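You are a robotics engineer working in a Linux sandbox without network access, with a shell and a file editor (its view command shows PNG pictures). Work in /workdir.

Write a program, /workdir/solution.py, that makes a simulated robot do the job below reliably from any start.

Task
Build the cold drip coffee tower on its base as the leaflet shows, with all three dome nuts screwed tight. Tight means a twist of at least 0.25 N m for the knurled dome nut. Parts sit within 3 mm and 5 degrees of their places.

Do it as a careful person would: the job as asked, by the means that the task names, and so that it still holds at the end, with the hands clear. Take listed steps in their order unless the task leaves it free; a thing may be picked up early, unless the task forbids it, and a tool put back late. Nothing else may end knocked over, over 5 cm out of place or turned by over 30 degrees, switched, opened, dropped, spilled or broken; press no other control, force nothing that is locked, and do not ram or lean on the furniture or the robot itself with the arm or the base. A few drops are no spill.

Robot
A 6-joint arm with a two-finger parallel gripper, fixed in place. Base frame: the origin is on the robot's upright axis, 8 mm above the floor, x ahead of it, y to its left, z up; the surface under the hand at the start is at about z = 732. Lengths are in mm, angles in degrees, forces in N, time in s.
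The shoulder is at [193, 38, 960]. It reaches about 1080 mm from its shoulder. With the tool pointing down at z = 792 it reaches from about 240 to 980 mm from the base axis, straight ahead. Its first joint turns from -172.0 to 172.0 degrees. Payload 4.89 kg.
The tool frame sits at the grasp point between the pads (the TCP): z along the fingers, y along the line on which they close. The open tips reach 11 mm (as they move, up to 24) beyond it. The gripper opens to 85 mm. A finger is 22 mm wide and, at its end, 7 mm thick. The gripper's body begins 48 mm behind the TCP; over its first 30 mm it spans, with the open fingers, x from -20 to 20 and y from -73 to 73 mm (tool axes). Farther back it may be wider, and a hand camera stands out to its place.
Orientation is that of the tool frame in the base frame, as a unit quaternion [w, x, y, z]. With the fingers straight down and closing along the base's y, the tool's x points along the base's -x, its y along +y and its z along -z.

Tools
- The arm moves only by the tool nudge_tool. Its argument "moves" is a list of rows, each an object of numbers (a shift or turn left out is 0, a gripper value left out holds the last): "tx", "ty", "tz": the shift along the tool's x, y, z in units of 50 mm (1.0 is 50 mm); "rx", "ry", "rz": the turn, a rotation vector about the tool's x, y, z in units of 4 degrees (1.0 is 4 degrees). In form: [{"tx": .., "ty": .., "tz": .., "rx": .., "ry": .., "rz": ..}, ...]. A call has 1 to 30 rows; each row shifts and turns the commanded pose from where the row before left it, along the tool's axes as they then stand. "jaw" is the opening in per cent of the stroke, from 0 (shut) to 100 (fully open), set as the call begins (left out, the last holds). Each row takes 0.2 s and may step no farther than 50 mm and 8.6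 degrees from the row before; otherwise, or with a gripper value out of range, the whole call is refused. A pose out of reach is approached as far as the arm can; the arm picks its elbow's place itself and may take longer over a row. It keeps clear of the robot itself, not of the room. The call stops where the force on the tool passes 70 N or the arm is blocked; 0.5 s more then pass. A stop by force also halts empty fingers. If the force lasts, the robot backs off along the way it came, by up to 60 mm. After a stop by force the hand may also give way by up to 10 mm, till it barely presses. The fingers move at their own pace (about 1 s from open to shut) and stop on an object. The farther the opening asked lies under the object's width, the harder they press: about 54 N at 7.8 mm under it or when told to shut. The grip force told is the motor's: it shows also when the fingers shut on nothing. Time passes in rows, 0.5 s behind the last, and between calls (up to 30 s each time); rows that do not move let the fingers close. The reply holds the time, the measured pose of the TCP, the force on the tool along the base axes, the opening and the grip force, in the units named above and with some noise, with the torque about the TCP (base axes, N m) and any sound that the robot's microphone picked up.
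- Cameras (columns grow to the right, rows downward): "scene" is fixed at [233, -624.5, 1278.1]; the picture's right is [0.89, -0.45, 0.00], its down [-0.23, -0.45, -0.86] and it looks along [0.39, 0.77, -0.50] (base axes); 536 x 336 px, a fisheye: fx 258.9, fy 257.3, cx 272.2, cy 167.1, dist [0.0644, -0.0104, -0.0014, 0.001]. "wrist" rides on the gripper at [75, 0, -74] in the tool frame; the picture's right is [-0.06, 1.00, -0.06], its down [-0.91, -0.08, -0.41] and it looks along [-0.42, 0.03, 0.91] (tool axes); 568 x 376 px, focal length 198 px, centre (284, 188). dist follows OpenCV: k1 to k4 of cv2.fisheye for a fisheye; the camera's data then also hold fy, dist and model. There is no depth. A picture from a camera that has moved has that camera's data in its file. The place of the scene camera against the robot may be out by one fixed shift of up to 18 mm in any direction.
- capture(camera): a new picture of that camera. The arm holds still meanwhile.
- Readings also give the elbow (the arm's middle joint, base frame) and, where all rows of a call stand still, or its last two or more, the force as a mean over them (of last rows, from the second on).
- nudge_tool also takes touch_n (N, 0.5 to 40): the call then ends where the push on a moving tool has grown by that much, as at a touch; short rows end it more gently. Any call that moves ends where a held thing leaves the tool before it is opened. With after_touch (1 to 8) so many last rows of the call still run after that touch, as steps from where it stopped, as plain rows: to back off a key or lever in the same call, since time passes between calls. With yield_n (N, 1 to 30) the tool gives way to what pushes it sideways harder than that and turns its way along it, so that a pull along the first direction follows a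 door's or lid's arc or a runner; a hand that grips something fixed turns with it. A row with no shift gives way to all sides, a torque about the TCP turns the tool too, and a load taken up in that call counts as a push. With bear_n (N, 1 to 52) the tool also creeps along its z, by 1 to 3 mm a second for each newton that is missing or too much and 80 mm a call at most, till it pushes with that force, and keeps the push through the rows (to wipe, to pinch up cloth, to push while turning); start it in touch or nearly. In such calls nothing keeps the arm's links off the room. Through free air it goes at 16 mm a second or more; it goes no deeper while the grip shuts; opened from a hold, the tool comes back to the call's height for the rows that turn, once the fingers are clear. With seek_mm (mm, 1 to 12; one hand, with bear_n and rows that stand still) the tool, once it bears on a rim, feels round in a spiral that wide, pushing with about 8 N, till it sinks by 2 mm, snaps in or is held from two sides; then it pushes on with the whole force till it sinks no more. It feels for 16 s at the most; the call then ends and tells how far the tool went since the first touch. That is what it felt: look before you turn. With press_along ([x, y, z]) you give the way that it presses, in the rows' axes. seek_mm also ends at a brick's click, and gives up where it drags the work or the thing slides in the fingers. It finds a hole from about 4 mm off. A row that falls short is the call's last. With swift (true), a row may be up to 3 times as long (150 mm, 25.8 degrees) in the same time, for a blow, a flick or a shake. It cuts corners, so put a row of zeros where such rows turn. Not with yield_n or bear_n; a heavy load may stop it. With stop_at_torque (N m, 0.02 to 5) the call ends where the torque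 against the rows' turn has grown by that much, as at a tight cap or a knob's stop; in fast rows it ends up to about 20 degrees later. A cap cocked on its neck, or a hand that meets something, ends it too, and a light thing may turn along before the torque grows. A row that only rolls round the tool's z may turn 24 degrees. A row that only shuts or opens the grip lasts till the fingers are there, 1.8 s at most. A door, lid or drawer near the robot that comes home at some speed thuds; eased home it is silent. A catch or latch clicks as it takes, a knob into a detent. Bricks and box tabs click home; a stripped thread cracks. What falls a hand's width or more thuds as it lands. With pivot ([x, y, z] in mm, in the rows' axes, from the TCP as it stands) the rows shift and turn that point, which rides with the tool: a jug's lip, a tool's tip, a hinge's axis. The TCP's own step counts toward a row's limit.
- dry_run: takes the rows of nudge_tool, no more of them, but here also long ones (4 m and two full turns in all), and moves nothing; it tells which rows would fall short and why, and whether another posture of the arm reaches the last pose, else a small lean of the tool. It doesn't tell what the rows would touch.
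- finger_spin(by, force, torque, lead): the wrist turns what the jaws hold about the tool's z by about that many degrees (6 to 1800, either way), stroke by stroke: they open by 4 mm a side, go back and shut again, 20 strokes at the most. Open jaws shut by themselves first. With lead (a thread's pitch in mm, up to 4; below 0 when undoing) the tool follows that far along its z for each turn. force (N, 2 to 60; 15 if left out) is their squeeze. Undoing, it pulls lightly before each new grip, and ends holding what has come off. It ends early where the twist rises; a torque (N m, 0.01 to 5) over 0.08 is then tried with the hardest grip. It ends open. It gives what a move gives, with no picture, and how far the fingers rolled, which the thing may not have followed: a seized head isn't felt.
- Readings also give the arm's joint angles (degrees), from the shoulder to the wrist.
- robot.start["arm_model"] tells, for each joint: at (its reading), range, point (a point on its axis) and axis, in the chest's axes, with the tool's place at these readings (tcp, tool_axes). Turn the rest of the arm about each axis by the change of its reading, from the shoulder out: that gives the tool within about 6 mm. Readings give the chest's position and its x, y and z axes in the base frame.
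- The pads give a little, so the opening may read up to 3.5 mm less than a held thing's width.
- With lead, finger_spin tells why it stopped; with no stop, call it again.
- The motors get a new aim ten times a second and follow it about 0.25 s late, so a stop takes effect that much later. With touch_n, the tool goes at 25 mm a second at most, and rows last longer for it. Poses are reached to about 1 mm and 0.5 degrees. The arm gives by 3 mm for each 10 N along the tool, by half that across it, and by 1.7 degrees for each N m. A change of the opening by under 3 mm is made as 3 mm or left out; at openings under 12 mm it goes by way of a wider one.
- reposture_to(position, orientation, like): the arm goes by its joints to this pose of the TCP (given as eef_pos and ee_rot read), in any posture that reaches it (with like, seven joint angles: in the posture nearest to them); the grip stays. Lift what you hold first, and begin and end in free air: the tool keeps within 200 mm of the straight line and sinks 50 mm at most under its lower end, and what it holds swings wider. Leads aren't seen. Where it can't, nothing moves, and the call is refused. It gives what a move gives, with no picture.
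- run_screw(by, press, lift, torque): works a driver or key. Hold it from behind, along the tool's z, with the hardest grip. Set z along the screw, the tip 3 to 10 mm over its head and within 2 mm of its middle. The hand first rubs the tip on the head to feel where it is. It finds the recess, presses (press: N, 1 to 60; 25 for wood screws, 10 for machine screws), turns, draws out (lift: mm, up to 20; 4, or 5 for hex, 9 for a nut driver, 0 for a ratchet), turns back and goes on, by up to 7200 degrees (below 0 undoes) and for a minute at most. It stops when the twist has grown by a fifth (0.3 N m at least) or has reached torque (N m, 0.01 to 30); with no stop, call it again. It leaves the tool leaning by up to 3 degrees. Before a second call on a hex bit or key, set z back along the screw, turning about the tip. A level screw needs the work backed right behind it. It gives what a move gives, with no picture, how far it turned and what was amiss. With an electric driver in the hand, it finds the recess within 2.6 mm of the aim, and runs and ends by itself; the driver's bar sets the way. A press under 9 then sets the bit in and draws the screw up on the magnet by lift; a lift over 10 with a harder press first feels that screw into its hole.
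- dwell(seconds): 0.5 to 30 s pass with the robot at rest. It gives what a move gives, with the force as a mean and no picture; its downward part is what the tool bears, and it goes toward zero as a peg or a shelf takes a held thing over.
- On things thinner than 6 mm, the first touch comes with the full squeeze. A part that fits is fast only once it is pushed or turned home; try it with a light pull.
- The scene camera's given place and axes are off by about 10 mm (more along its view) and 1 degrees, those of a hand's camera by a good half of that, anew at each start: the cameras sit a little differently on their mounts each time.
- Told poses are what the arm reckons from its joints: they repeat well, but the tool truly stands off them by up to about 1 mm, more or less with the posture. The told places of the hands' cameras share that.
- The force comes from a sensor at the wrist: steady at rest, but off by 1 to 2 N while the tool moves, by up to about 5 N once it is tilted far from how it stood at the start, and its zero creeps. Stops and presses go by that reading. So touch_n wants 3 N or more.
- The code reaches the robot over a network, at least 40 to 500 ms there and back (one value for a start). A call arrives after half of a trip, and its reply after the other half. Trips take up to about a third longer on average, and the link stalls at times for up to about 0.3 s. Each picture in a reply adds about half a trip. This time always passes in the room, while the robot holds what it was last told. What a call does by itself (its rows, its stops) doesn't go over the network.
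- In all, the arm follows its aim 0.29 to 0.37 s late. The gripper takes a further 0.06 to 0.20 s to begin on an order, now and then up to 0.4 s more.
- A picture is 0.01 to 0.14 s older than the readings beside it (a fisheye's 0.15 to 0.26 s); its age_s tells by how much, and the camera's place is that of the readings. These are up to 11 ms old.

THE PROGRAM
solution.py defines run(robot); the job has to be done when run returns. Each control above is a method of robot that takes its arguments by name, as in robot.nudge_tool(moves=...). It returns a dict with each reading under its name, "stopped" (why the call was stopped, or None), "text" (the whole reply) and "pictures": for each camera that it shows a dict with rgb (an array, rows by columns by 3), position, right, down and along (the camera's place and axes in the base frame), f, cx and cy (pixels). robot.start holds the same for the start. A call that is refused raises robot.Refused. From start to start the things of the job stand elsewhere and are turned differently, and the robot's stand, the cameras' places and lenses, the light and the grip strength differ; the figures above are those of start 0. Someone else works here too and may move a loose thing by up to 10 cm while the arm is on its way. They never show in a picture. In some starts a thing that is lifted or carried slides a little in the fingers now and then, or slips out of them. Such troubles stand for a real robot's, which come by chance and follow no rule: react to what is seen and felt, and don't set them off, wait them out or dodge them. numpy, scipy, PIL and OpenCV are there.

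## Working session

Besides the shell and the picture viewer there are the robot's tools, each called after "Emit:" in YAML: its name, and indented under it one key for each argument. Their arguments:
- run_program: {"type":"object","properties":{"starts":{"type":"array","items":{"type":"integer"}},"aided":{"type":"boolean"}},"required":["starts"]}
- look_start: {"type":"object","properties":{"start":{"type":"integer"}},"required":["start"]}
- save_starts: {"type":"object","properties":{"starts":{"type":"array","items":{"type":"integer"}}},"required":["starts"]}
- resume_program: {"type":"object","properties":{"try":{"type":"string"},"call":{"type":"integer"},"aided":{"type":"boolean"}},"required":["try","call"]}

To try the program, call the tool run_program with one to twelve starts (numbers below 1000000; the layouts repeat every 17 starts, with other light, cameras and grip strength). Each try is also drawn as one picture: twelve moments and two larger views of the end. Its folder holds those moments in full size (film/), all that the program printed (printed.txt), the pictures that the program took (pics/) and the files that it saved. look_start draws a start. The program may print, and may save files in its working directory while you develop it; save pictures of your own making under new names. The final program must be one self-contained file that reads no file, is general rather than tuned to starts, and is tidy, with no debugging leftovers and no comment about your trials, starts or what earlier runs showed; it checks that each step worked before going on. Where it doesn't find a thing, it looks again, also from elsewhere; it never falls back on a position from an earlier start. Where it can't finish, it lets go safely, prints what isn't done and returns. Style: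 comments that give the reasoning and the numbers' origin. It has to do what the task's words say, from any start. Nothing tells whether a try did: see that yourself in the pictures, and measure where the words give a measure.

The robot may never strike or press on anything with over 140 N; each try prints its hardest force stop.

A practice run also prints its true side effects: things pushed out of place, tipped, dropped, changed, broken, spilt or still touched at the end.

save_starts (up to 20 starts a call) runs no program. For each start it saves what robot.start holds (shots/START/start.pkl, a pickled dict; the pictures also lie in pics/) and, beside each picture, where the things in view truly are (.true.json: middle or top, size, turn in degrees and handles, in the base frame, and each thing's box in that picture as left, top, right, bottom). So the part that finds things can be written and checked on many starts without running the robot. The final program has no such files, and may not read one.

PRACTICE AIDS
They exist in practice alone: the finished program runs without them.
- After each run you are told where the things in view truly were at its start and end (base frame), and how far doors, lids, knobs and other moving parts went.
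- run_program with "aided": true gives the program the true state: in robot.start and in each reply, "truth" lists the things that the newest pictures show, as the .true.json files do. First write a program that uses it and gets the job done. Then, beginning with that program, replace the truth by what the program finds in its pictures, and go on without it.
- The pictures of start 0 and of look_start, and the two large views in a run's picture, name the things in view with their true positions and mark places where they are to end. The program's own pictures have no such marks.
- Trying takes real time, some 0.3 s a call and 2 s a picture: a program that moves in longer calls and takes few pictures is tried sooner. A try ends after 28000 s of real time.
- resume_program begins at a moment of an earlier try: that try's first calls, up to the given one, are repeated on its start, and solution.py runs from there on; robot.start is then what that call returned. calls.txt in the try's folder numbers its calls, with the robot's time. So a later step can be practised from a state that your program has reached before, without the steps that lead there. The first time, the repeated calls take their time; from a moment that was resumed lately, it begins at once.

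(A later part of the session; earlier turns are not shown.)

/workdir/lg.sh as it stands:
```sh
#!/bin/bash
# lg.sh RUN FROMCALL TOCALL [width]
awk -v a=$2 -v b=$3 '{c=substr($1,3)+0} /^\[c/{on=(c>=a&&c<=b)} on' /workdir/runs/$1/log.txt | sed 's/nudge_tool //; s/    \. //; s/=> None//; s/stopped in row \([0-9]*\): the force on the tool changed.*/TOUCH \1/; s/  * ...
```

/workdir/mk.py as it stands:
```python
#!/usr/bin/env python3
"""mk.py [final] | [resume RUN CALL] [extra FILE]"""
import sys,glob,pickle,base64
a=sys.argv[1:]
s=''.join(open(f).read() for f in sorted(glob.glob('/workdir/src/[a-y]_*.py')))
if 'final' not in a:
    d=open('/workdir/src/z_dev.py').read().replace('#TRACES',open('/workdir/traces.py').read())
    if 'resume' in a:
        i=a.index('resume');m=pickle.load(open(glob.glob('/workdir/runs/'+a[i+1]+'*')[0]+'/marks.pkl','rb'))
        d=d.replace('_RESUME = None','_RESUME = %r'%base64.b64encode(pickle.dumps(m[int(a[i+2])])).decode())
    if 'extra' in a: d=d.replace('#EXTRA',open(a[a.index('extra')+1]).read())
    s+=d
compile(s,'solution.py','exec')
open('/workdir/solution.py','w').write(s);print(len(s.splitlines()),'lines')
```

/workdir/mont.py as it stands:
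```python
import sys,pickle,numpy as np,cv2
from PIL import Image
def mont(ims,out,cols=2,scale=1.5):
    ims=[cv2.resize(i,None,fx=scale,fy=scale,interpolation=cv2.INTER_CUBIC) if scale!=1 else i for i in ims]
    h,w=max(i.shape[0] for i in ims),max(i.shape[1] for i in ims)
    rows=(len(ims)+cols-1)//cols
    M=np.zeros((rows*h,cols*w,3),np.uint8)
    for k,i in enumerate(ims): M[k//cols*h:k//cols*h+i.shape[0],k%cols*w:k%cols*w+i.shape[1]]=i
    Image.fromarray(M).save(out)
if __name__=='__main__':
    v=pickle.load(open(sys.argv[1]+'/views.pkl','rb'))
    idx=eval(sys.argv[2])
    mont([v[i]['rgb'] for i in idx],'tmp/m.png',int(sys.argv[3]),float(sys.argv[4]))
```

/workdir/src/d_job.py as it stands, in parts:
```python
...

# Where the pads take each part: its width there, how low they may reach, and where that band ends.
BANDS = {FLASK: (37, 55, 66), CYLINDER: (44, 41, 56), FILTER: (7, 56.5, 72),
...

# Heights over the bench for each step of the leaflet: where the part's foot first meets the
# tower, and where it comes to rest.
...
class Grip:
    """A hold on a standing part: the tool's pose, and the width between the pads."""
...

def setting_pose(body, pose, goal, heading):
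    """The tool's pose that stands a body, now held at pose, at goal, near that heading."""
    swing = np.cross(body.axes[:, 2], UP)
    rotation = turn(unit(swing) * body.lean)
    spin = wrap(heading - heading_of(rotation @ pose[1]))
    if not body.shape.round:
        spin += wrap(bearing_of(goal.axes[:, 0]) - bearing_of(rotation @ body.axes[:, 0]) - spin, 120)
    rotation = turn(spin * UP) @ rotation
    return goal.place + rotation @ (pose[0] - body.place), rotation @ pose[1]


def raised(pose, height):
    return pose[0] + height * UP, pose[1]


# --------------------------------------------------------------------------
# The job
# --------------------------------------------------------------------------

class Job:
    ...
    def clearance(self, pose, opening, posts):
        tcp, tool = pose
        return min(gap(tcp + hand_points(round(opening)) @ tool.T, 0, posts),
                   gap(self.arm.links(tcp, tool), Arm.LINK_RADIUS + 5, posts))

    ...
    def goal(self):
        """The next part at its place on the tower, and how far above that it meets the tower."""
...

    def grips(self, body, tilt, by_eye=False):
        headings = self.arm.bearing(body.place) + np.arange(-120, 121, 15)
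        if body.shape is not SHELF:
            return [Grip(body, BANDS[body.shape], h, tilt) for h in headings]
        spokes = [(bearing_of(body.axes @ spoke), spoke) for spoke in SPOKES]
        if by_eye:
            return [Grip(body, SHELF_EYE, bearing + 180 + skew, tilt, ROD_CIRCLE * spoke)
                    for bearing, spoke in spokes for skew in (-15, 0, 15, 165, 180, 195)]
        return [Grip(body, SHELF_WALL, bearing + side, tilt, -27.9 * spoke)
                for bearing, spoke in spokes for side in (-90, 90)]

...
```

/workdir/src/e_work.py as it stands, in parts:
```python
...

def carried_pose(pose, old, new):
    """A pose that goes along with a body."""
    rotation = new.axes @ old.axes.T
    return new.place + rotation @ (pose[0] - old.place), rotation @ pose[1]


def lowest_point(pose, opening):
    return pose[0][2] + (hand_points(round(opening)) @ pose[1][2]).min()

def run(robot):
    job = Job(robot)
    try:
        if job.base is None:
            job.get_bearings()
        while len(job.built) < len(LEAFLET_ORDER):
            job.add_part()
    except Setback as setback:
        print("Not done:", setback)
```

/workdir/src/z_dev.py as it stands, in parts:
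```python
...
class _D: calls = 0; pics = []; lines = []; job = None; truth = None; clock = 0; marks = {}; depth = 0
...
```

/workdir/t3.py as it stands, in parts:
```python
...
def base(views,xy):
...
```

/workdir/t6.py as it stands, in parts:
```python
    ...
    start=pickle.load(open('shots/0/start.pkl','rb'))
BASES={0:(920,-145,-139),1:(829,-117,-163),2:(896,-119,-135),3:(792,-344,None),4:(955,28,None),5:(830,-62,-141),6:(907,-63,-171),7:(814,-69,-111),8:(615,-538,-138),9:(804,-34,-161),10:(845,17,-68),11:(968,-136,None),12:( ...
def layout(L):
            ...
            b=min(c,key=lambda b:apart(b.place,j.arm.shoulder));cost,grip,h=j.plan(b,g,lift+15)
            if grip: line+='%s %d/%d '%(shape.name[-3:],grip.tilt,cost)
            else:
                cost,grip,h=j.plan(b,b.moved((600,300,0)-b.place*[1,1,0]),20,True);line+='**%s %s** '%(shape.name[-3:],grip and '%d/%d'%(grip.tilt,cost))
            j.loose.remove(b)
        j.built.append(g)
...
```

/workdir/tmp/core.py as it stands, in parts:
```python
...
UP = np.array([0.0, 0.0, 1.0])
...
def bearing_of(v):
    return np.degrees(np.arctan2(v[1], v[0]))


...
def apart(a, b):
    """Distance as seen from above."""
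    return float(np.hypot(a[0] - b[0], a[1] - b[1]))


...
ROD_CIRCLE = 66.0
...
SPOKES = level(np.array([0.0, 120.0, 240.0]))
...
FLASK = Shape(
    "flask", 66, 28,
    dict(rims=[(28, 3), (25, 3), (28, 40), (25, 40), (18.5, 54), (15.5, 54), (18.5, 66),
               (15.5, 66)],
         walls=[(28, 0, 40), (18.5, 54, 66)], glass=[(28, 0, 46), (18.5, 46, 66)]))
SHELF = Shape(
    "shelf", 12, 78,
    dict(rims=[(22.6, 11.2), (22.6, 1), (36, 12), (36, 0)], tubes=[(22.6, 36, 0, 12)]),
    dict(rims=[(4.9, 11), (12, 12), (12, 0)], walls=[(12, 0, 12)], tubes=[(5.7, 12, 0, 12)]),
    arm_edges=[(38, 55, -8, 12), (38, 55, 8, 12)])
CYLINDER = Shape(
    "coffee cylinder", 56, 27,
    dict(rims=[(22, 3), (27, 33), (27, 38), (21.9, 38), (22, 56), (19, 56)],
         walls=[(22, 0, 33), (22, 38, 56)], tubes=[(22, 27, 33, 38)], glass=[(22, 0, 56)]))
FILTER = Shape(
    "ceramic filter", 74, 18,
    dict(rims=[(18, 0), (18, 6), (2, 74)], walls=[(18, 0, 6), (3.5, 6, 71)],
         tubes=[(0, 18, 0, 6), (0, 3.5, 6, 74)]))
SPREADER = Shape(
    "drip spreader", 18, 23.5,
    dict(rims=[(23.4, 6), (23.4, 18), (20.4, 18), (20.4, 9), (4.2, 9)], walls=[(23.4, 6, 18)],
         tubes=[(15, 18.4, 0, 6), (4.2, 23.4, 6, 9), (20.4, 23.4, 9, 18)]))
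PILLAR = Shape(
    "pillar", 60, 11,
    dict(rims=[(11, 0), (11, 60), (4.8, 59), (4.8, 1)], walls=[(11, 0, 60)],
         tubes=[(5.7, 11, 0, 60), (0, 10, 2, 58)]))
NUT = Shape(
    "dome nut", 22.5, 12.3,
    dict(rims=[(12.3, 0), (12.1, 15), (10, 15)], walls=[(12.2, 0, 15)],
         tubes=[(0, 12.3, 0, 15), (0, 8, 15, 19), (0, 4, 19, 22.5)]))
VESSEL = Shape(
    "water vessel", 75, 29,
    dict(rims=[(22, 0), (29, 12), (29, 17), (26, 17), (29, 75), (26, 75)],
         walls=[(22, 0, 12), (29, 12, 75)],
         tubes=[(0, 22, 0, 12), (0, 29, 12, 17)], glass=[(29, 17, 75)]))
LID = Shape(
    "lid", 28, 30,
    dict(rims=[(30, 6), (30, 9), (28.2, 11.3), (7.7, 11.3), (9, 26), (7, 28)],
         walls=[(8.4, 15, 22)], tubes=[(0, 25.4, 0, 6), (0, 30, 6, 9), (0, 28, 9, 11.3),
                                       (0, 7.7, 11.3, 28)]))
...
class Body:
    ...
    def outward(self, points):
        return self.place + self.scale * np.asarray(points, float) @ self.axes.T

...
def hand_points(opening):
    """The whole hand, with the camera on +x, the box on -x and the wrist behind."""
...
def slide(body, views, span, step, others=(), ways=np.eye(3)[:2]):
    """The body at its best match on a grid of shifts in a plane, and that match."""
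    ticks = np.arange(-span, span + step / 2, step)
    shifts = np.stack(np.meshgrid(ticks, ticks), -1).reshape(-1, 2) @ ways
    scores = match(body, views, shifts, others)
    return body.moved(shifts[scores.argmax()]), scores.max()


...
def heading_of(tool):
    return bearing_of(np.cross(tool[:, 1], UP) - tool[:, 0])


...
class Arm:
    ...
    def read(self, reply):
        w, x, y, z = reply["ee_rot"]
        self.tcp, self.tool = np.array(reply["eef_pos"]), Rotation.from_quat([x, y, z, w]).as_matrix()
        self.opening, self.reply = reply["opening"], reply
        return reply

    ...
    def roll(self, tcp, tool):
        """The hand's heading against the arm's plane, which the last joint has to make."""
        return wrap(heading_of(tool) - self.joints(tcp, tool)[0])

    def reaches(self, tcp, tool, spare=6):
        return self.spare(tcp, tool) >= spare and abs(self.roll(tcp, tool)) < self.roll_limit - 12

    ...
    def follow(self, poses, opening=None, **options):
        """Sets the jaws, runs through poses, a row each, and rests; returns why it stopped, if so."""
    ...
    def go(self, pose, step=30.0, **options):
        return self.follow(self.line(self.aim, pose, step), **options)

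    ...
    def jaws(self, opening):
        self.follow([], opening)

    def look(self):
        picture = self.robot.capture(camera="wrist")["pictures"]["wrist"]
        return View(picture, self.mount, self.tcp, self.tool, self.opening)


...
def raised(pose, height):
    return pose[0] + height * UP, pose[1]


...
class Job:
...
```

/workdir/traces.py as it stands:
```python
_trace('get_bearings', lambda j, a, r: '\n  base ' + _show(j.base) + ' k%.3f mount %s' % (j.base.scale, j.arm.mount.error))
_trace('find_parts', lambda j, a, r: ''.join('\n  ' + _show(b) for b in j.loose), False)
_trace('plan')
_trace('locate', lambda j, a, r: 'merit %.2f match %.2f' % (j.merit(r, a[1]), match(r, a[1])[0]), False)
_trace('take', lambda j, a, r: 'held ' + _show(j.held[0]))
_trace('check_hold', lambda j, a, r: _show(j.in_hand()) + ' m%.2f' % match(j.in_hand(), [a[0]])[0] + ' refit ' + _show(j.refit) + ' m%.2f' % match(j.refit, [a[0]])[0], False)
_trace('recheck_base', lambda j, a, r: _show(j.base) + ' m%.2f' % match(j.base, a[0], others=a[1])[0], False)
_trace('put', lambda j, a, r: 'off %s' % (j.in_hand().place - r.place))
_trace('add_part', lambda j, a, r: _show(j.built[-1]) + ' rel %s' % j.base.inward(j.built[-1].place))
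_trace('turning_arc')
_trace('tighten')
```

View /workdir/tmp/m.png

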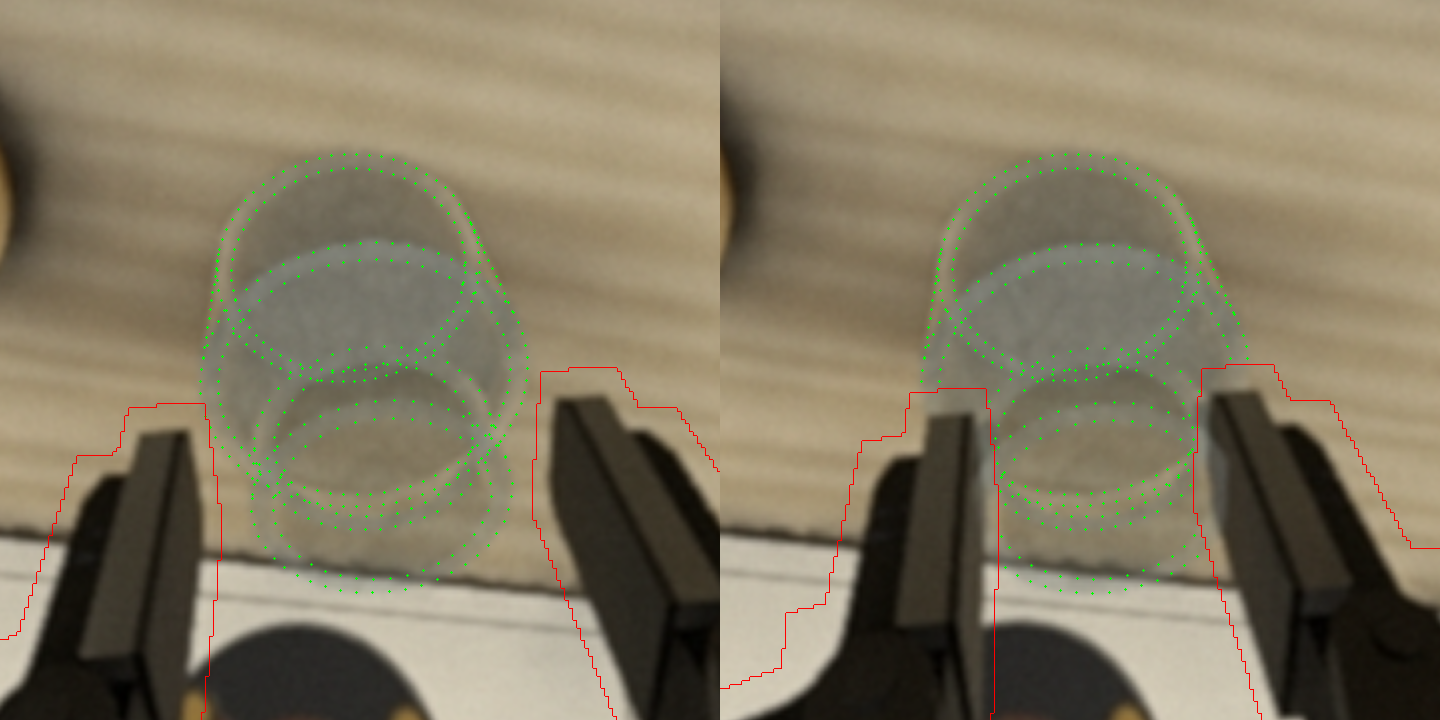

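```bash
cd /workdir && cat > x1.py <<'E'
def _run(robot):
    j=Job(robot);a=j.arm
    def rep():
        a.look()
        print(a.tcp[2],a.opening,a.reply['gripper_force'],a.reply['force'],[(o['centre'],o['yaw'],o['tilt']) for o in _D.truth if 'flask' in o['name']],a.reply['stopped'])
    p=a.pose
    a.follow([a.pose]*2);rep()
    for k in range(2):
        for i in range(8):
            s=a.follow([raised(p,6*i+6)]);rep()
            if s: break
        if not s: break
        a.jaws(53);a.go(p,10);a.jaws(28.8);rep()
E
./mk.py extra x1.py
```

```text
1404 lines
```

Emit:
resume_program:
  try: "013_start13"
  call: 53
  aided: true

```text
start 13: the program ran to its end; ended at 135 s after 18 calls; force stops 0; side effects: tower flask is still touched; picture: runs/014_start13/film.png
truly, at the start (base frame, mm): drip flask middle [588.0, -459.0, 775.0], turned -102.0 degrees; tower shelf middle [868.0, -161.0, 748.0], turned 13.0 degrees; tower shelf middle [793.0, -2.0, 748.0], turned -146.0 degrees; coffee cylinder middle [613.0, -155.0, 770.0], turned -36.0 degrees; ceramic filter middle [459.0, -433.0, 779.0], turned 180.0 degrees; drip spreader middle [367.0, -252.0, 751.0], turned -107.0 degrees; tower pillar middle [601.0, -335.0, 772.0], turned 3.0 degrees; tower pillar middle [395.0, -382.0, 772.0], turned -125.0 degrees; tower pillar middle [670.0, -110.0, 772.0], turned 11.0 degrees; water vessel middle [504.0, -505.0, 779.0], turned 11.0 degrees; tower lid middle [527.0, -356.0, 756.0], turned 136.0 degrees; knurled dome nut middle [631.0, -87.0, 753.0], turned 71.0 degrees; knurled dome nut middle [486.0, -314.0, 753.0], turned -104.0 degrees; knurled dome nut middle [554.0, -233.0, 753.0], turned -10.0 degrees
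truly, at the end (base frame, mm): drip flask middle [589.0, -459.0, 816.0], turned -101.0 degrees; tower shelf middle [868.0, -161.0, 748.0], turned 13.0 degrees; tower shelf middle [793.0, -2.0, 748.0], turned -146.0 degrees; coffee cylinder middle [613.0, -155.0, 770.0], turned -36.0 degrees; ceramic filter middle [459.0, -433.0, 779.0], turned 180.0 degrees; drip spreader middle [367.0, -252.0, 751.0], turned -107.0 degrees; tower pillar middle [601.0, -335.0, 772.0], turned 3.0 degrees; tower pillar middle [395.0, -382.0, 772.0], turned -125.0 degrees; tower pillar middle [670.0, -110.0, 772.0], turned 11.0 degrees; water vessel middle [504.0, -505.0, 779.0], turned 11.0 degrees; tower lid middle [527.0, -356.0, 756.0], turned 136.0 degrees; drip tower leaflet middle [808.0, -541.0, 882.0], turned -147.0 degrees; tower base middle [714.0, -281.0, 844.0], turned -122.0 degrees; filter cup middle [352.0, -438.0, 767.0], turned -145.0 degrees; tasting glass middle [343.0, -526.0, 781.0], turned 164.0 degrees; coaster middle [344.0, -662.0, 748.0], turned -93.0 degrees
819.4 36.0 31.9 [-0.5, 1.0, 0.8] [([588.0, -459.0, 775.0], -102.0, 0)] None
825.5 35.6 32.8 [0.3, 0.0, -0.5] [([588.0, -459.0, 775.0], -101.0, 0)] None
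831.7 35.6 32.1 [-0.5, 0.8, 0.3] [([588.0, -459.0, 781.0], -101.0, 0)] None
837.5 35.6 32.7 [0.4, 0.3, -0.4] [([588.0, -459.0, 787.0], -101.0, 0)] None
843.2 35.6 32.0 [0.5, 0.0, -0.2] [([588.0, -458.0, 792.0], -101.0, 0)] None
849.3 35.6 32.1 [0.3, 1.0, -0.2] [([588.0, -459.0, 799.0], -102.0, 0)] None
855.5 35.6 32.4 [0.4, 0.7, -0.9] [([588.0, -459.0, 805.0], -101.0, 0)] None
861.4 35.6 33.1 [-0.5, 1.3, -0.8] [([589.0, -459.0, 811.0], -101.0, 0)] None
867.2 35.6 32.6 [-0.2, 0.0, -0.9] [([589.0, -459.0, 816.0], -101.0, 0)] None
built 0 calls 18 pics 9 clock 134 real 22 cpu 0
```

```bash
cd /workdir && cat > x1.py <<'E'
def _run(robot):
    j=Job(robot);a=j.arm
    for n,o in ((7,28.8),(3,28.8),(3,0),(7,0),(1,0),(3,20),(3,33)):
        r=robot.nudge_tool(moves=[{}]*n,jaw=o/.851);r2=robot.nudge_tool(moves=[{}]*3)
        print(n,o,r['opening'],r['gripper_force'],r2['gripper_force'],r['clock'],r2['clock'])
        robot.nudge_tool(moves=[{}]*3,jaw=62)
E
./mk.py extra x1.py
```

```text
1397 lines
```

Emit:
resume_program:
  try: "013_start13"
  call: 51

```text
start 13: the program ran to its end; ended at 155 s after 21 calls; force stops 0; side effects: the hand isn't clear of tower flask; picture: runs/015_start13/film.png
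truly, at the start (base frame, mm): drip flask middle [588.0, -459.0, 775.0], turned -102.0 degrees; tower shelf middle [868.0, -161.0, 748.0], turned 13.0 degrees; tower shelf middle [793.0, -2.0, 748.0], turned -146.0 degrees; coffee cylinder middle [613.0, -155.0, 770.0], turned -36.0 degrees; ceramic filter middle [459.0, -433.0, 779.0], turned 180.0 degrees; drip spreader middle [367.0, -252.0, 751.0], turned -107.0 degrees; tower pillar middle [601.0, -335.0, 772.0], turned 3.0 degrees; tower pillar middle [395.0, -382.0, 772.0], turned -125.0 degrees; tower pillar middle [670.0, -110.0, 772.0], turned 11.0 degrees; water vessel middle [504.0, -505.0, 779.0], turned 11.0 degrees; tower lid middle [527.0, -356.0, 756.0], turned 136.0 degrees; knurled dome nut middle [631.0, -87.0, 753.0], turned 71.0 degrees; knurled dome nut middle [486.0, -314.0, 753.0], turned -104.0 degrees; knurled dome nut middle [554.0, -233.0, 753.0], turned -10.0 degrees
truly, at the end (base frame, mm): drip flask middle [588.0, -459.0, 775.0], turned -102.0 degrees; tower shelf middle [868.0, -161.0, 748.0], turned 13.0 degrees; tower shelf middle [793.0, -2.0, 748.0], turned -146.0 degrees; coffee cylinder middle [613.0, -155.0, 770.0], turned -36.0 degrees; ceramic filter middle [459.0, -433.0, 779.0], turned 180.0 degrees; drip spreader middle [367.0, -252.0, 751.0], turned -107.0 degrees; tower pillar middle [601.0, -335.0, 772.0], turned 3.0 degrees; tower pillar middle [395.0, -382.0, 772.0], turned -125.0 degrees; tower pillar middle [670.0, -110.0, 772.0], turned 11.0 degrees; water vessel middle [504.0, -505.0, 779.0], turned 11.0 degrees; tower lid middle [527.0, -356.0, 756.0], turned 136.0 degrees; knurled dome nut middle [631.0, -87.0, 753.0], turned 71.0 degrees; tower base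 middle [714.0, -281.0, 844.0], turned -122.0 degrees; drip tower leaflet middle [808.0, -541.0, 882.0], turned -147.0 degrees; filter cup middle [352.0, -438.0, 767.0], turned -145.0 degrees; tasting glass middle [343.0, -526.0, 781.0], turned 164.0 degrees
7 28.8 36.0 32.1 32.3 120.1 121.5
3 28.8 36.0 32.3 32.0 125.3 126.7
3 0 36.0 54.5 53.6 130.3 131.7
7 0 36.0 53.7 54.0 136.3 137.7
1 0 36.0 53.6 53.7 141.1 142.5
3 20 36.0 54.0 53.6 146.3 147.7
3 33 36.0 16.0 15.8 151.3 152.7
built 0 calls 21 pics 0 clock 154 real 39 cpu 0
```

```bash
cd /workdir && for s in 4 8 2; do grep "check_hold" runs/013_start$s/log.txt | sed 's/.*None //; s/@.*lean[0-9.]* \(yaw[-0-9.]* \)\?err\(\[[^]]*\]\) tilt\([0-9]*\) m\([0-9.]*\) refit.*lean\([0-9.]*\).*err\(\[[^]]*\]\).* m/ \2 t\3 m\4 | l\5 \6 m/; s/  */ /g' | awk 'NR%2==0'; grep " put " runs/013_start$s/log.txt | grep -o "off.*" | tr -s ' ' | tr '\n' ' '; echo; done
```

```text
flask [ 0.1 -0.2 0.2] t0 m0.60 | l0.4 [ 0. -0.2 0.2] m0.61
shelf [-0.6 -0.1 -1.8] t0 m0.50 | l0.1 [-0.4 -0.1 -1.1] m0.64
coffee cylinder [ 0.1 0.1 -0.8] t0 m0.64 | l0.3 [-0.7 0.1 -0.5] m0.66
ceramic filter [-0.3 -0.8 2.4] t0 m0.73 | l1.2 [-1.2 -0.7 2.1] m0.71
drip spreader [-0.4 -0.3 -0.6] t0 m0.58 | l0.5 [-0.5 -0.2 -0.8] m0.62
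pillar [ 0.4 -0.3 -0.7] t0 m0.84 | l0.1 [ 0.7 -0.3 -0.5] m0.88
pillar [ 0.5 -0.2 -1. ] t1 m0.79 | l0.5 [ 1.1 0.3 -1.4] m0.78
pillar [-0.6 -0.5 -0.5] t0 m0.64 | l0.5 [-0.3 -0.5 -0.7] m0.71
shelf [ 0.2 -1. -1.4] t0 m0.44 | l0.2 [-0.2 -1. -0.6] m0.65
dome nut [ 0.3 -0.4 -0.7] t0 m0.52 | l0.9 [ 0.1 -0.3 -0.1] m0.71
off [-0.15 -0.44 0.04] off [-0.12 0.08 -0.3 ] offee cylinder@[962.53 25.28 817.8 ] lean0.0 err[ -0.5 -0.7 -46.2] tilt0 off [-0.39 0.04 -0.2 ] off [-0.26 0. 2.75] off [-0.43 0.16 -0.25] off [ 0.02 0.16 -0.19] off [ 0.52 -0.04 26.14] off [ 0.48 0.37 31.89] off [-0.01 -0.16 -0.18] off [0.05 0.14 8.43] 
flask [ 0.2 -0.7 0.1] t0 m0.61 | l0.2 [-0. -0.6 0.4] m0.62
shelf [-0.2 -1.2 -0.3] t0 m0.62 | l0.4 [-0.5 -1.1 -0.1] m0.65
coffee cylinder [-0.5 -0.3 -0.6] t0 m0.58 | l0.2 [-0.3 -0.3 -0.4] m0.65
ceramic filter [ 0.1 -0.2 -0.4] t0 m0.71 | l0.0 [ 0. -0.2 -0.4] m0.71
drip spreader [0.1 0.1 0.2] t0 m0.58 | l0.2 [0. 0.4 0.6] m0.58
pillar [ 0. -0.8 -0.5] t0 m0.75 | l0.1 [-0.1 -1. -0.7] m0.78
pillar [-0.2 -0.8 -0.3] t0 m0.81 | l0.1 [-0.2 -0.9 -1. ] m0.82
pillar [ 0.6 -1.1 -0.3] t0 m0.69 | l0.4 [ 0.3 -1.2 -1. ] m0.70
shelf [0.2 0.2 0.1] t0 m0.60 | l0.2 [ 0.2 -0.1 0.4] m0.64
dome nut [-0.1 -0.2 0.4] t0 m0.52 | l1.6 [-0.3 -0.1 0. ] m0.57
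off [ 0.34 0.48 -0.21] off [ 0.52 -0.3 0.18] offee cylinder@[ 615.19 -538.17 827.76] lean0.0 err[ -0.8 0.8 -48.2] tilt0 off [ 0.01 -0.47 -0.49] off [ 0.58 -0.33 -0.37] off [ 0.27 0.1 -0.21] off [ 0.29 0.02 -0.68] off [-0.26 -0.59 24.58] off [ 0.51 0.15 39.45] off [ 0.56 -0.35 -0.54] off [ 0.32 -0.02 8.24] 
flask [ 0.7 -1. -0.1] t0 m0.63 | l0.3 [ 0.6 -1.1 0. ] m0.64
shelf [-0.8 -0.8 0.5] t0 m0.60 | l0.0 [-0.8 -0.6 0.2] m0.64
coffee cylinder [-0. -1. -0.8] t0 m0.61 | l0.2 [ 0.1 -0.7 -0.5] m0.68
ceramic filter [ 0.6 -0.1 -0. ] t0 m0.77 | l0.4 [ 0.4 -0.5 -0. ] m0.80
drip spreader [-0.2 -0.8 0.8] t0 m0.60 | l0.6 [-0.1 -1. 0.7] m0.63
pillar [ 1. -0.8 0. ] t0 m0.73 | l0.2 [ 1.2 -0.9 -0.2] m0.74
pillar [ 0.3 -0.7 -0.2] t0 m0.81 | l0.2 [ 0.8 -0.4 -0.8] m0.81
pillar [ 0.4 -0.6 -0.2] t0 m0.63 | l0.2 [ 0.5 -0.7 -0.6] m0.64
shelf [ 0.7 -0.5 -0.6] t0 m0.63 | l0.0 [ 0.4 -0.2 -0.3] m0.66
dome nut [ 0.3 -0.7 0.5] t0 m0.48 | l0.8 [ 0.2 -0.7 0.9] m0.64
off [-0.01 -0.16 0.03] off [-0.32 0.3 0.88] offee cylinder@[ 896.58 -119.07 828.09] lean0.0 err[ 0.6 -1.1 -46.9] tilt0 off [ 0.12 -0.63 -0.57] off [ 0.61 -0.1 -0.11] off [ 0.11 0.45 -0.06] off [-0.53 0.06 0.07] off [-0.43 0.1 0.25] off [ 0.37 -0.34 -0.18] off [ 0.24 0.03 -0.29] off [-0.13 -0.34 7.5 ] 
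```

```bash
cd /workdir && ./lg.sh 013_start4 204 210 140; ./lg.sh 013_start4 232 238 140| grep moves; grep -B5 "off.* [23][0-9]\.[0-9]*\]" runs/013_start8/log.txt | grep nudge | cut -c1-150
```

```text
[c204 p73 t425] moves=28 -> [981.3 89.2 1013.7] F [0.1 0.4 0.4] T [-0.08 0.02 0.0] o 20.9 51.8 
[c205 p74 t425] check_hold pillar@[984.45 88.77 951.04] lean0.3 err[ 0.5 -0.2 -1. ] tilt1 m0.79 refit pillar@[985.07 89.25 950.64] lean0.5 e
[c205 p74 t425] recheck_base base@[962.46 25.2 732.56] lean0.0 yaw71.32 err[-0.5 0.2 -0.4] tilt0 m0.73
[c206 p74 t427] moves=3 -> [981.4 88.3 1006.4] F [-0.3 0.5 0.6] T [-0.11 -0.01 -0.04] o 20.9 51.8 
[c207 p74 t428] moves=3 -> [981.0 89.4 1006.4] F [0.0 0.4 0.5] T [-0.1 0.03 -0.03] o 20.9 52.0 
[c208 p74 t431] moves=9 touch_n=5.0 -> [980.6 89.3 997.2] F [0.2 0.8 0.2] T [-0.18 0.04 -0.01] o 20.9 52.0 
[c209 p74 t434] moves=17 touch_n=5.0 -> [981.0 88.7 941.0] F [0.4 0.2 0.2] T [-0.07 0.09 -0.03] o 20.9 51.7 TOUCH 14
[c209 p74 t434] put (1.26) => pillar@[984.02 88.82 852.22] lean0.0 err[ 0. -0.2 -99.8] tilt1 off [ 0.52 -0.04 26.14]
[c210 p74 t436] moves=3 jaw=36.31 -> [981.0 88.6 941.3] F [0.4 0.1 0.3] T [-0.07 0.08 -0.03] o 30.7 0.0 
[c232 p81 t480] moves=25 -> [896.0 12.9 1012.7] F [0.6 1.4 0.0] T [-0.21 0.08 0.01] o 21.6 49.0 
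[c234 p82 t481] moves=3 -> [896.1 12.2 1004.1] F [0.5 0.7 -0.1] T [-0.09 0.05 -0.01] o 21.6 48.2 
[c235 p82 t483] moves=3 -> [896.0 12.2 1004.1] F [0.5 0.8 -0.1] T [-0.12 0.07 -0.01] o 21.6 48.0 
[c236 p82 t484] moves=3 -> [896.1 12.2 1004.2] F [0.2 0.9 -0.2] T [-0.13 0.02 -0.01] o 21.6 49.1 
[c237 p82 t486] moves=3 -> [897.2 12.1 1005.0] F [0.4 0.9 -0.1] T [-0.15 0.05 -0.02] o 21.6 48.1 
[c238 p82 t488] moves=9 touch_n=5.0 -> [897.3 12.1 995.5] F [0.5 0.7 -0.6] T [-0.11 0.05 0.02] o 21.6 48.9 
[c207 p74 t422]     . nudge_tool moves=3 -> [635.9, -472.4, 1017.6] F [-0.4, 0.3, -0.2] T [-0.04, -0.06, 0.03] o 22.4 41.4   
[c208 p74 t423]     . nudge_tool moves=3 -> [635.7, -473.0, 1018.8] F [-0.4, 0.5, -0.3] T [-0.06, -0.06, 0.02] o 22.4 41.7   
[c209 p74 t426]     . nudge_tool moves=9 touch_n=5.0 -> [636.1, -473.5, 1010.1] F [0.1, 0.1, 0.0] T [-0.01, -0.06, 0.02] o 21.6 32.2   
[c210 p74 t430]     . nudge_tool moves=18 touch_n=5.0 -> [636.0, -473.3, 950.0] F [0.5, 0.3, -1.0] T [-0.02, 0.01, 0.02] o 21.1 31.8 stopped in row 15
[c231 p82 t470]     . nudge_tool moves=3 -> [547.2, -553.2, 1017.8] F [-0.3, 0.3, 0.0] T [-0.03, -0.06, 0.03] o 21.1 31.8   
[c232 p82 t473]     . nudge_tool moves=9 touch_n=5.0 -> [547.5, -553.4, 1008.9] F [-0.2, 0.1, -0.2] T [-0.02, -0.04, 0.03] o 21.1 31.9   
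[c233 p82 t476]     . nudge_tool moves=17 touch_n=5.0 -> [547.6, -553.1, 964.4] F [1.1, 0.3, -1.0] T [-0.05, 0.01, 0.01] o 21.1 31.9 stopped in row 12
```

```bash
cd /workdir && python3 - <<'E'
s=open('src/d_job.py').read()
old=s[s.index("# Where the pads take each part"):s.index("# Heights over the bench")]
new='''# Where the pads take each part, the better way first: its width there, how low they may reach
# and where that band ends. They reach as low as the tower allows, as parts may slide.
# The shelf's ring is 13.4 mm thick, but the flat inner pad meets the hollow with its edges,
# which makes 16.3 mm; the shelf's second band is an eye.
BANDS = {FLASK: [(56, 22, 40), (37, 55, 66)], SHELF: [(16.3, 1.5, 12), (24, 1.5, 12)],
         CYLINDER: [(44, 40, 56)], FILTER: [(7, 56, 72)], SPREADER: [(47, 2, 18)],
         PILLAR: [(22, 28, 60)], NUT: [(24.4, 2, 15)], VESSEL: [(58, 42, 75)],
         LID: [(18, 13, 28)]}

'''
s=s.replace(old,new)
old=s[s.index("    def grips(self"):]
new='''    def grips(self, body, way, tilt):
        band = BANDS[body.shape][way]
        if body.shape.round:
            return [Grip(body, band, self.arm.bearing(body.place) + side, tilt)
                    for side in range(-165, 166, 15)]
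        spokes = [(bearing_of(body.axes @ spoke), spoke) for spoke in SPOKES]
        if way:
            return [Grip(body, band, bearing + skew, tilt, ROD_CIRCLE * spoke)
                    for bearing, spoke in spokes for skew in (-15, 0, 15, 165, 180, 195)]
        return [Grip(body, band, bearing + side, tilt, -27.9 * spoke)
                for bearing, spoke in spokes for side in (-90, 90)]

    def grip_cost(self, pose, opening, lift, posts):
        """Smaller for a pose with more room and less twist; infinite if it can't be had."""
        spare = min(self.arm.spare(*pose), self.arm.spare(*raised(pose, lift)))
        if not self.arm.reaches(*pose, 2) or spare < 2:
            return np.inf
        lowest = lowest_point(pose, opening)  # what stays under that is not in the way
        room = self.clearance(pose, opening, posts[posts[:, 3] > lowest - 0.2])
        if room < 1.5 or lowest < self.base.place[2]:
            return np.inf
        return 60 / min(room, 15) + 45 / min(spare, 20) + abs(self.arm.roll(*pose) - 8) / 60

    def plan(self, body, goal, lift):
        """The best grip that serves both to take the body and to stand it at goal:
        (cost, grip, heading at the goal). A negative tilt has the camera on the upper side."""
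        posts, best = self.posts(but=body), (np.inf, None, None)
        headings = bearing_of(goal.axes[:, 0]) + np.arange(0, 360, 10 if body.shape.round else 120)
        tilts = (0, 2, 4, 6, 8, 11, 14, 18, 22, 26, 30, 35, 40, 45, -15, -22, -30, -38, -45)
        for way, tilt in itertools.product(range(len(BANDS[body.shape])), tilts):
            handicap = 8 * way + abs(tilt) / 5
            if handicap + 13 > best[0]:
                continue
            takes = [(self.grip_cost(g.pose, g.width + 16, 30, posts), g)
                     for g in self.grips(body, way, tilt)]
            takes = sorted((t for t in takes if t[0] < np.inf), key=lambda t: t[0])
            for (cost, grip), heading in itertools.product(takes[:1 if body.shape.round else 6], headings):
                pose = setting_pose(body, grip.pose, goal, heading)
                cost += self.grip_cost(pose, grip.width + 8, lift, posts) + handicap
                if cost < best[0]:
                    best = (cost, grip, heading_of(pose[1]))
        return best
'''
s=s.replace(old,new)
s=s.replace('''def raised(pose, height):
    return pose[0] + height * UP, pose[1]
''','''def raised(pose, height):
    return pose[0] + height * UP, pose[1]


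def lowest_point(pose, opening):
    return pose[0][2] + (hand_points(round(opening)) @ pose[1][2]).min()
''')
s=s.replace('''def setting_pose(''','''def carried_pose(pose, old, new):
    """A pose that goes along with a body."""
    rotation = new.axes @ old.axes.T
    return new.place + rotation @ (pose[0] - old.place), rotation @ pose[1]


def setting_pose(''')
open('src/d_job.py','w').write(s)
s=open('src/e_work.py').read()
s=s[:s.index("def carried_pose")]+s[s.index("def run(robot)"):]
open('src/e_work.py','w').write(s)
s=open('t6.py').read()
s=s.replace("4:(955,28,None)","4:(963,25,-139)").replace("if grip: line+='%s %d/%d '%(shape.name[-3:],grip.tilt,cost)","if grip: line+='%s%s %d/%d '%(shape.name[-3:],'' if abs(grip.width/b.scale-BANDS[shape][0][0])<.1 else '2',grip.tilt,cost)")
s=s[:s.index("                cost,grip,h=j.plan(b,b.moved")]+"                line+='**%s** '%shape.name\n"+s[s.index("            j.loose.remove(b)"):]
open('t6.py','w').write(s)
E
python3 t6.py
```

```text
0 D872 y-39 ask 2/17 elf 0/13 der 0/12 ter 0/13 der 0/19 lar 14/16 lar 6/15 lar 26/19 elf2 45/36 nut 11/16 nut 4/14 nut 0/13 sel 2/13 lid 6/13  2
1 D777 y55 ask 2/18 elf 0/13 der 0/12 ter 0/13 der 0/19 lar 0/14 lar 0/14 lar 0/14 elf 11/17 nut 0/14 nut 0/13 nut 0/13 sel 0/12 lid 0/12  2
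2 D844 y-36 ask 2/16 elf 0/13 der 0/12 ter 0/12 der 8/21 lar 11/16 lar 2/14 lar 0/14 elf 2/14 nut 8/15 nut 0/13 nut 0/13 sel 0/12 lid 2/13  2
3 D808 y-52 ask 2/17 elf 0/13 der 0/12 ter 0/12 der 0/19 lar 0/14 lar 0/14 lar 0/14 elf 22/17 nut 0/14 nut 0/13 nut 8/15 sel 0/12 lid 0/12  3
4 D903 y-50 ask 2/16 elf 6/14 der 6/13 ter 8/14 der 6/20 lar 22/18 lar 18/17 lar 0/14 elf 14/16 nut 18/17 nut 14/16 nut 0/13 sel 11/14 lid 14/15  3
5 D772 y-46 ask 2/16 elf 0/14 der 0/12 ter 0/12 der 0/19 lar 0/14 lar 0/14 lar 0/14 elf2 40/30 nut 0/14 nut 0/13 nut 0/13 sel 0/12 lid 0/12  2
6 D849 y43 ask 2/16 elf 0/13 der 0/12 ter 0/12 der 0/20 lar 11/16 lar 4/15 lar 0/14 elf 30/20 nut 8/15 nut 2/13 nut 0/13 sel 14/15 lid 2/13  2
7 D757 y-15 ask 4/22 elf 0/13 der 0/13 ter 0/12 der 0/20 lar 0/14 lar 0/14 lar 0/14 elf 11/15 nut 0/13 nut 0/13 nut 0/13 sel 0/12 lid 0/12  3
8 D772 y-3 ask 2/15 elf 0/14 der 0/12 ter 0/12 der 0/19 lar 0/14 lar 0/14 lar 0/14 elf 0/14 nut 0/13 nut 0/13 nut 0/13 sel 0/12 lid 0/12  2
9 D744 y51 ask 2/15 elf 8/14 der 0/12 ter 0/12 der 0/19 lar 0/14 lar 0/14 lar 0/14 elf 2/20 nut 0/13 nut 0/13 nut 0/13 sel 0/12 lid 0/12  2
10 D785 y20 ask 2/19 elf 0/13 der 0/13 ter 0/12 der 0/19 lar 0/14 lar 0/14 lar 0/14 elf 0/13 nut 0/13 nut 0/13 nut 0/13 sel 0/12 lid 0/12  2
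11 D918 y-3 ask 2/17 elf 14/19 der 14/16 ter 11/15 der 8/22 lar 30/20 lar 8/16 lar 8/15 elf 30/21 nut 26/18 nut 6/14 sel 14/15 lid 18/16  3
12 D866 y-32 ask 4/23 elf 0/12 der 2/13 ter 0/12 der 11/22 lar 14/17 lar 2/15 lar 0/14 elf 45/33 nut 11/15 nut 2/14 nut 0/14 sel 2/13 lid 4/13  3
13 D711 y-8 ask 2/17 elf 0/13 der 0/12 ter 0/12 der 0/19 lar 0/14 lar 0/14 lar 0/14 elf 0/13 nut 0/13 nut 0/13 nut 0/13 sel 0/12 lid 0/12  2
14 D803 y-16 ask 2/18 elf 0/13 der 0/12 ter 0/12 der 0/19 lar 2/15 lar 0/14 lar 0/15 elf2 40/31 nut 0/13 nut 0/13 nut 0/13 sel 0/12 lid 0/12  3
15 D898 y11 ask 0/14 elf 11/15 der 8/14 ter 8/14 der 6/20 lar 26/19 lar 8/16 lar 2/14 elf 26/18 nut 22/18 nut 4/14 **dome nut** sel 11/14 lid 14/15  3
16 D923 y8 ask 4/19 elf 14/19 der 14/16 ter 11/15 der 11/22 lar 30/20 lar 11/16 lar 6/15 elf 35/20 nut 26/18 nut 8/15 nut 4/14 sel 14/15 lid 18/16  4
```

```bash
cd /workdir && python3 - <<'E'
from t6 import *
j=layout(15)
print(j.base.place,j.base.outward(ROD_CIRCLE*SPOKES),[(b.shape.name,b.place[:2]) for b in j.loose if apart(b.place,j.base.place)<200])
nut=max((b for b in j.loose if b.shape is NUT),key=lambda b:b.place[0])
for n in (0,9):
  j.built=[]
  for i in range(n): j.built.append(j.goal()[0])
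  j.loose=[nut];P=j.posts(nut)
  for tilt in (18,22,26,30,35,40,45,-18,-22,-26,-30,-38,-45):
    o=[]
    for side in range(-175,176,5):
        g=Grip(nut,BANDS[NUT][0],j.arm.bearing(nut.place)+side,tilt)
        if j.arm.reaches(*g.pose,2): o.append((round(j.clearance(g.pose,40,P),1),side,round(j.arm.spare(*g.pose))))
    print(n,tilt,[tuple(map(float,x)) for x in sorted(o)[::-1][:3]])
E
```

```text
[ 948. -136.  737.] [[1018.96 -132.28  737.  ]
 [ 909.3   -76.41  737.  ]
 [ 915.74 -199.31  737.  ]] [('ceramic filter', array([882.,  40.])), ('drip spreader', array([ 799., -173.])), ('water vessel', array([ 829., -259.])), ('dome nut', array([1062.,  -85.]))]
0 18 []
0 22 [(-12.9, -15.0, 8.0), (-14.3, -20.0, 6.0), (-16.7, -25.0, 2.0)]
0 26 [(-4.3, -25.0, 15.0), (-7.3, -30.0, 10.0), (-7.6, -20.0, 18.0)]
0 30 [(3.1, -30.0, 21.0), (-0.4, -25.0, 26.0), (-1.8, -35.0, 15.0)]
0 35 [(4.6, -30.0, 32.0), (3.9, -35.0, 25.0), (3.0, -40.0, 18.0)]
0 40 [(4.2, -30.0, 41.0), (3.6, -35.0, 33.0), (3.4, -45.0, 16.0)]
0 45 [(4.8, -25.0, 54.0), (3.9, -30.0, 47.0), (3.3, -35.0, 39.0)]
0 -18 []
0 -22 [(-16.7, 155.0, 2.0), (-24.7, -155.0, 4.0), (-29.4, -160.0, 7.0)]
0 -26 [(-4.3, 155.0, 15.0), (-7.3, 150.0, 10.0), (-9.7, -150.0, 13.0)]
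0 -30 [(3.1, 150.0, 21.0), (-0.4, 155.0, 26.0), (-1.8, 145.0, 15.0)]
0 -38 [(4.3, 150.0, 37.0), (3.7, 145.0, 30.0), (3.4, 140.0, 22.0)]
0 -45 [(4.8, 155.0, 54.0), (3.9, 150.0, 47.0), (3.3, 145.0, 39.0)]
9 18 []
9 22 [(-19.0, -15.0, 8.0), (-20.0, -20.0, 6.0), (-20.3, -10.0, 10.0)]
9 26 [(-10.8, -20.0, 18.0), (-12.9, -25.0, 15.0), (-14.1, -15.0, 21.0)]
9 30 [(-4.5, -25.0, 26.0), (-5.1, -30.0, 21.0), (-7.8, -20.0, 30.0)]
9 35 [(1.4, -35.0, 25.0), (-0.3, -30.0, 32.0), (-5.6, -40.0, 18.0)]
9 40 [(3.6, -35.0, 33.0), (3.3, -40.0, 25.0), (-0.3, -30.0, 41.0)]
9 45 [(3.3, -35.0, 39.0), (3.0, -40.0, 30.0), (0.6, -45.0, 20.0)]
9 -18 []
9 -22 [(-21.7, 155.0, 2.0), (-33.8, -165.0, 9.0), (-34.6, -170.0, 11.0)]
9 -26 [(-12.9, 155.0, 15.0), (-15.9, 150.0, 10.0), (-21.0, 145.0, 5.0)]
9 -30 [(-4.5, 155.0, 26.0), (-5.1, 150.0, 21.0), (-10.4, 145.0, 15.0)]
9 -38 [(3.7, 145.0, 30.0), (0.1, 140.0, 22.0), (-0.3, 150.0, 37.0)]
9 -45 [(3.3, 145.0, 39.0), (3.0, 140.0, 30.0), (0.6, 135.0, 20.0)]
```

```bash
cd /workdir && python3 mont.py runs/008_start117 "[1]" 1 2
```

```text
(no output)
```

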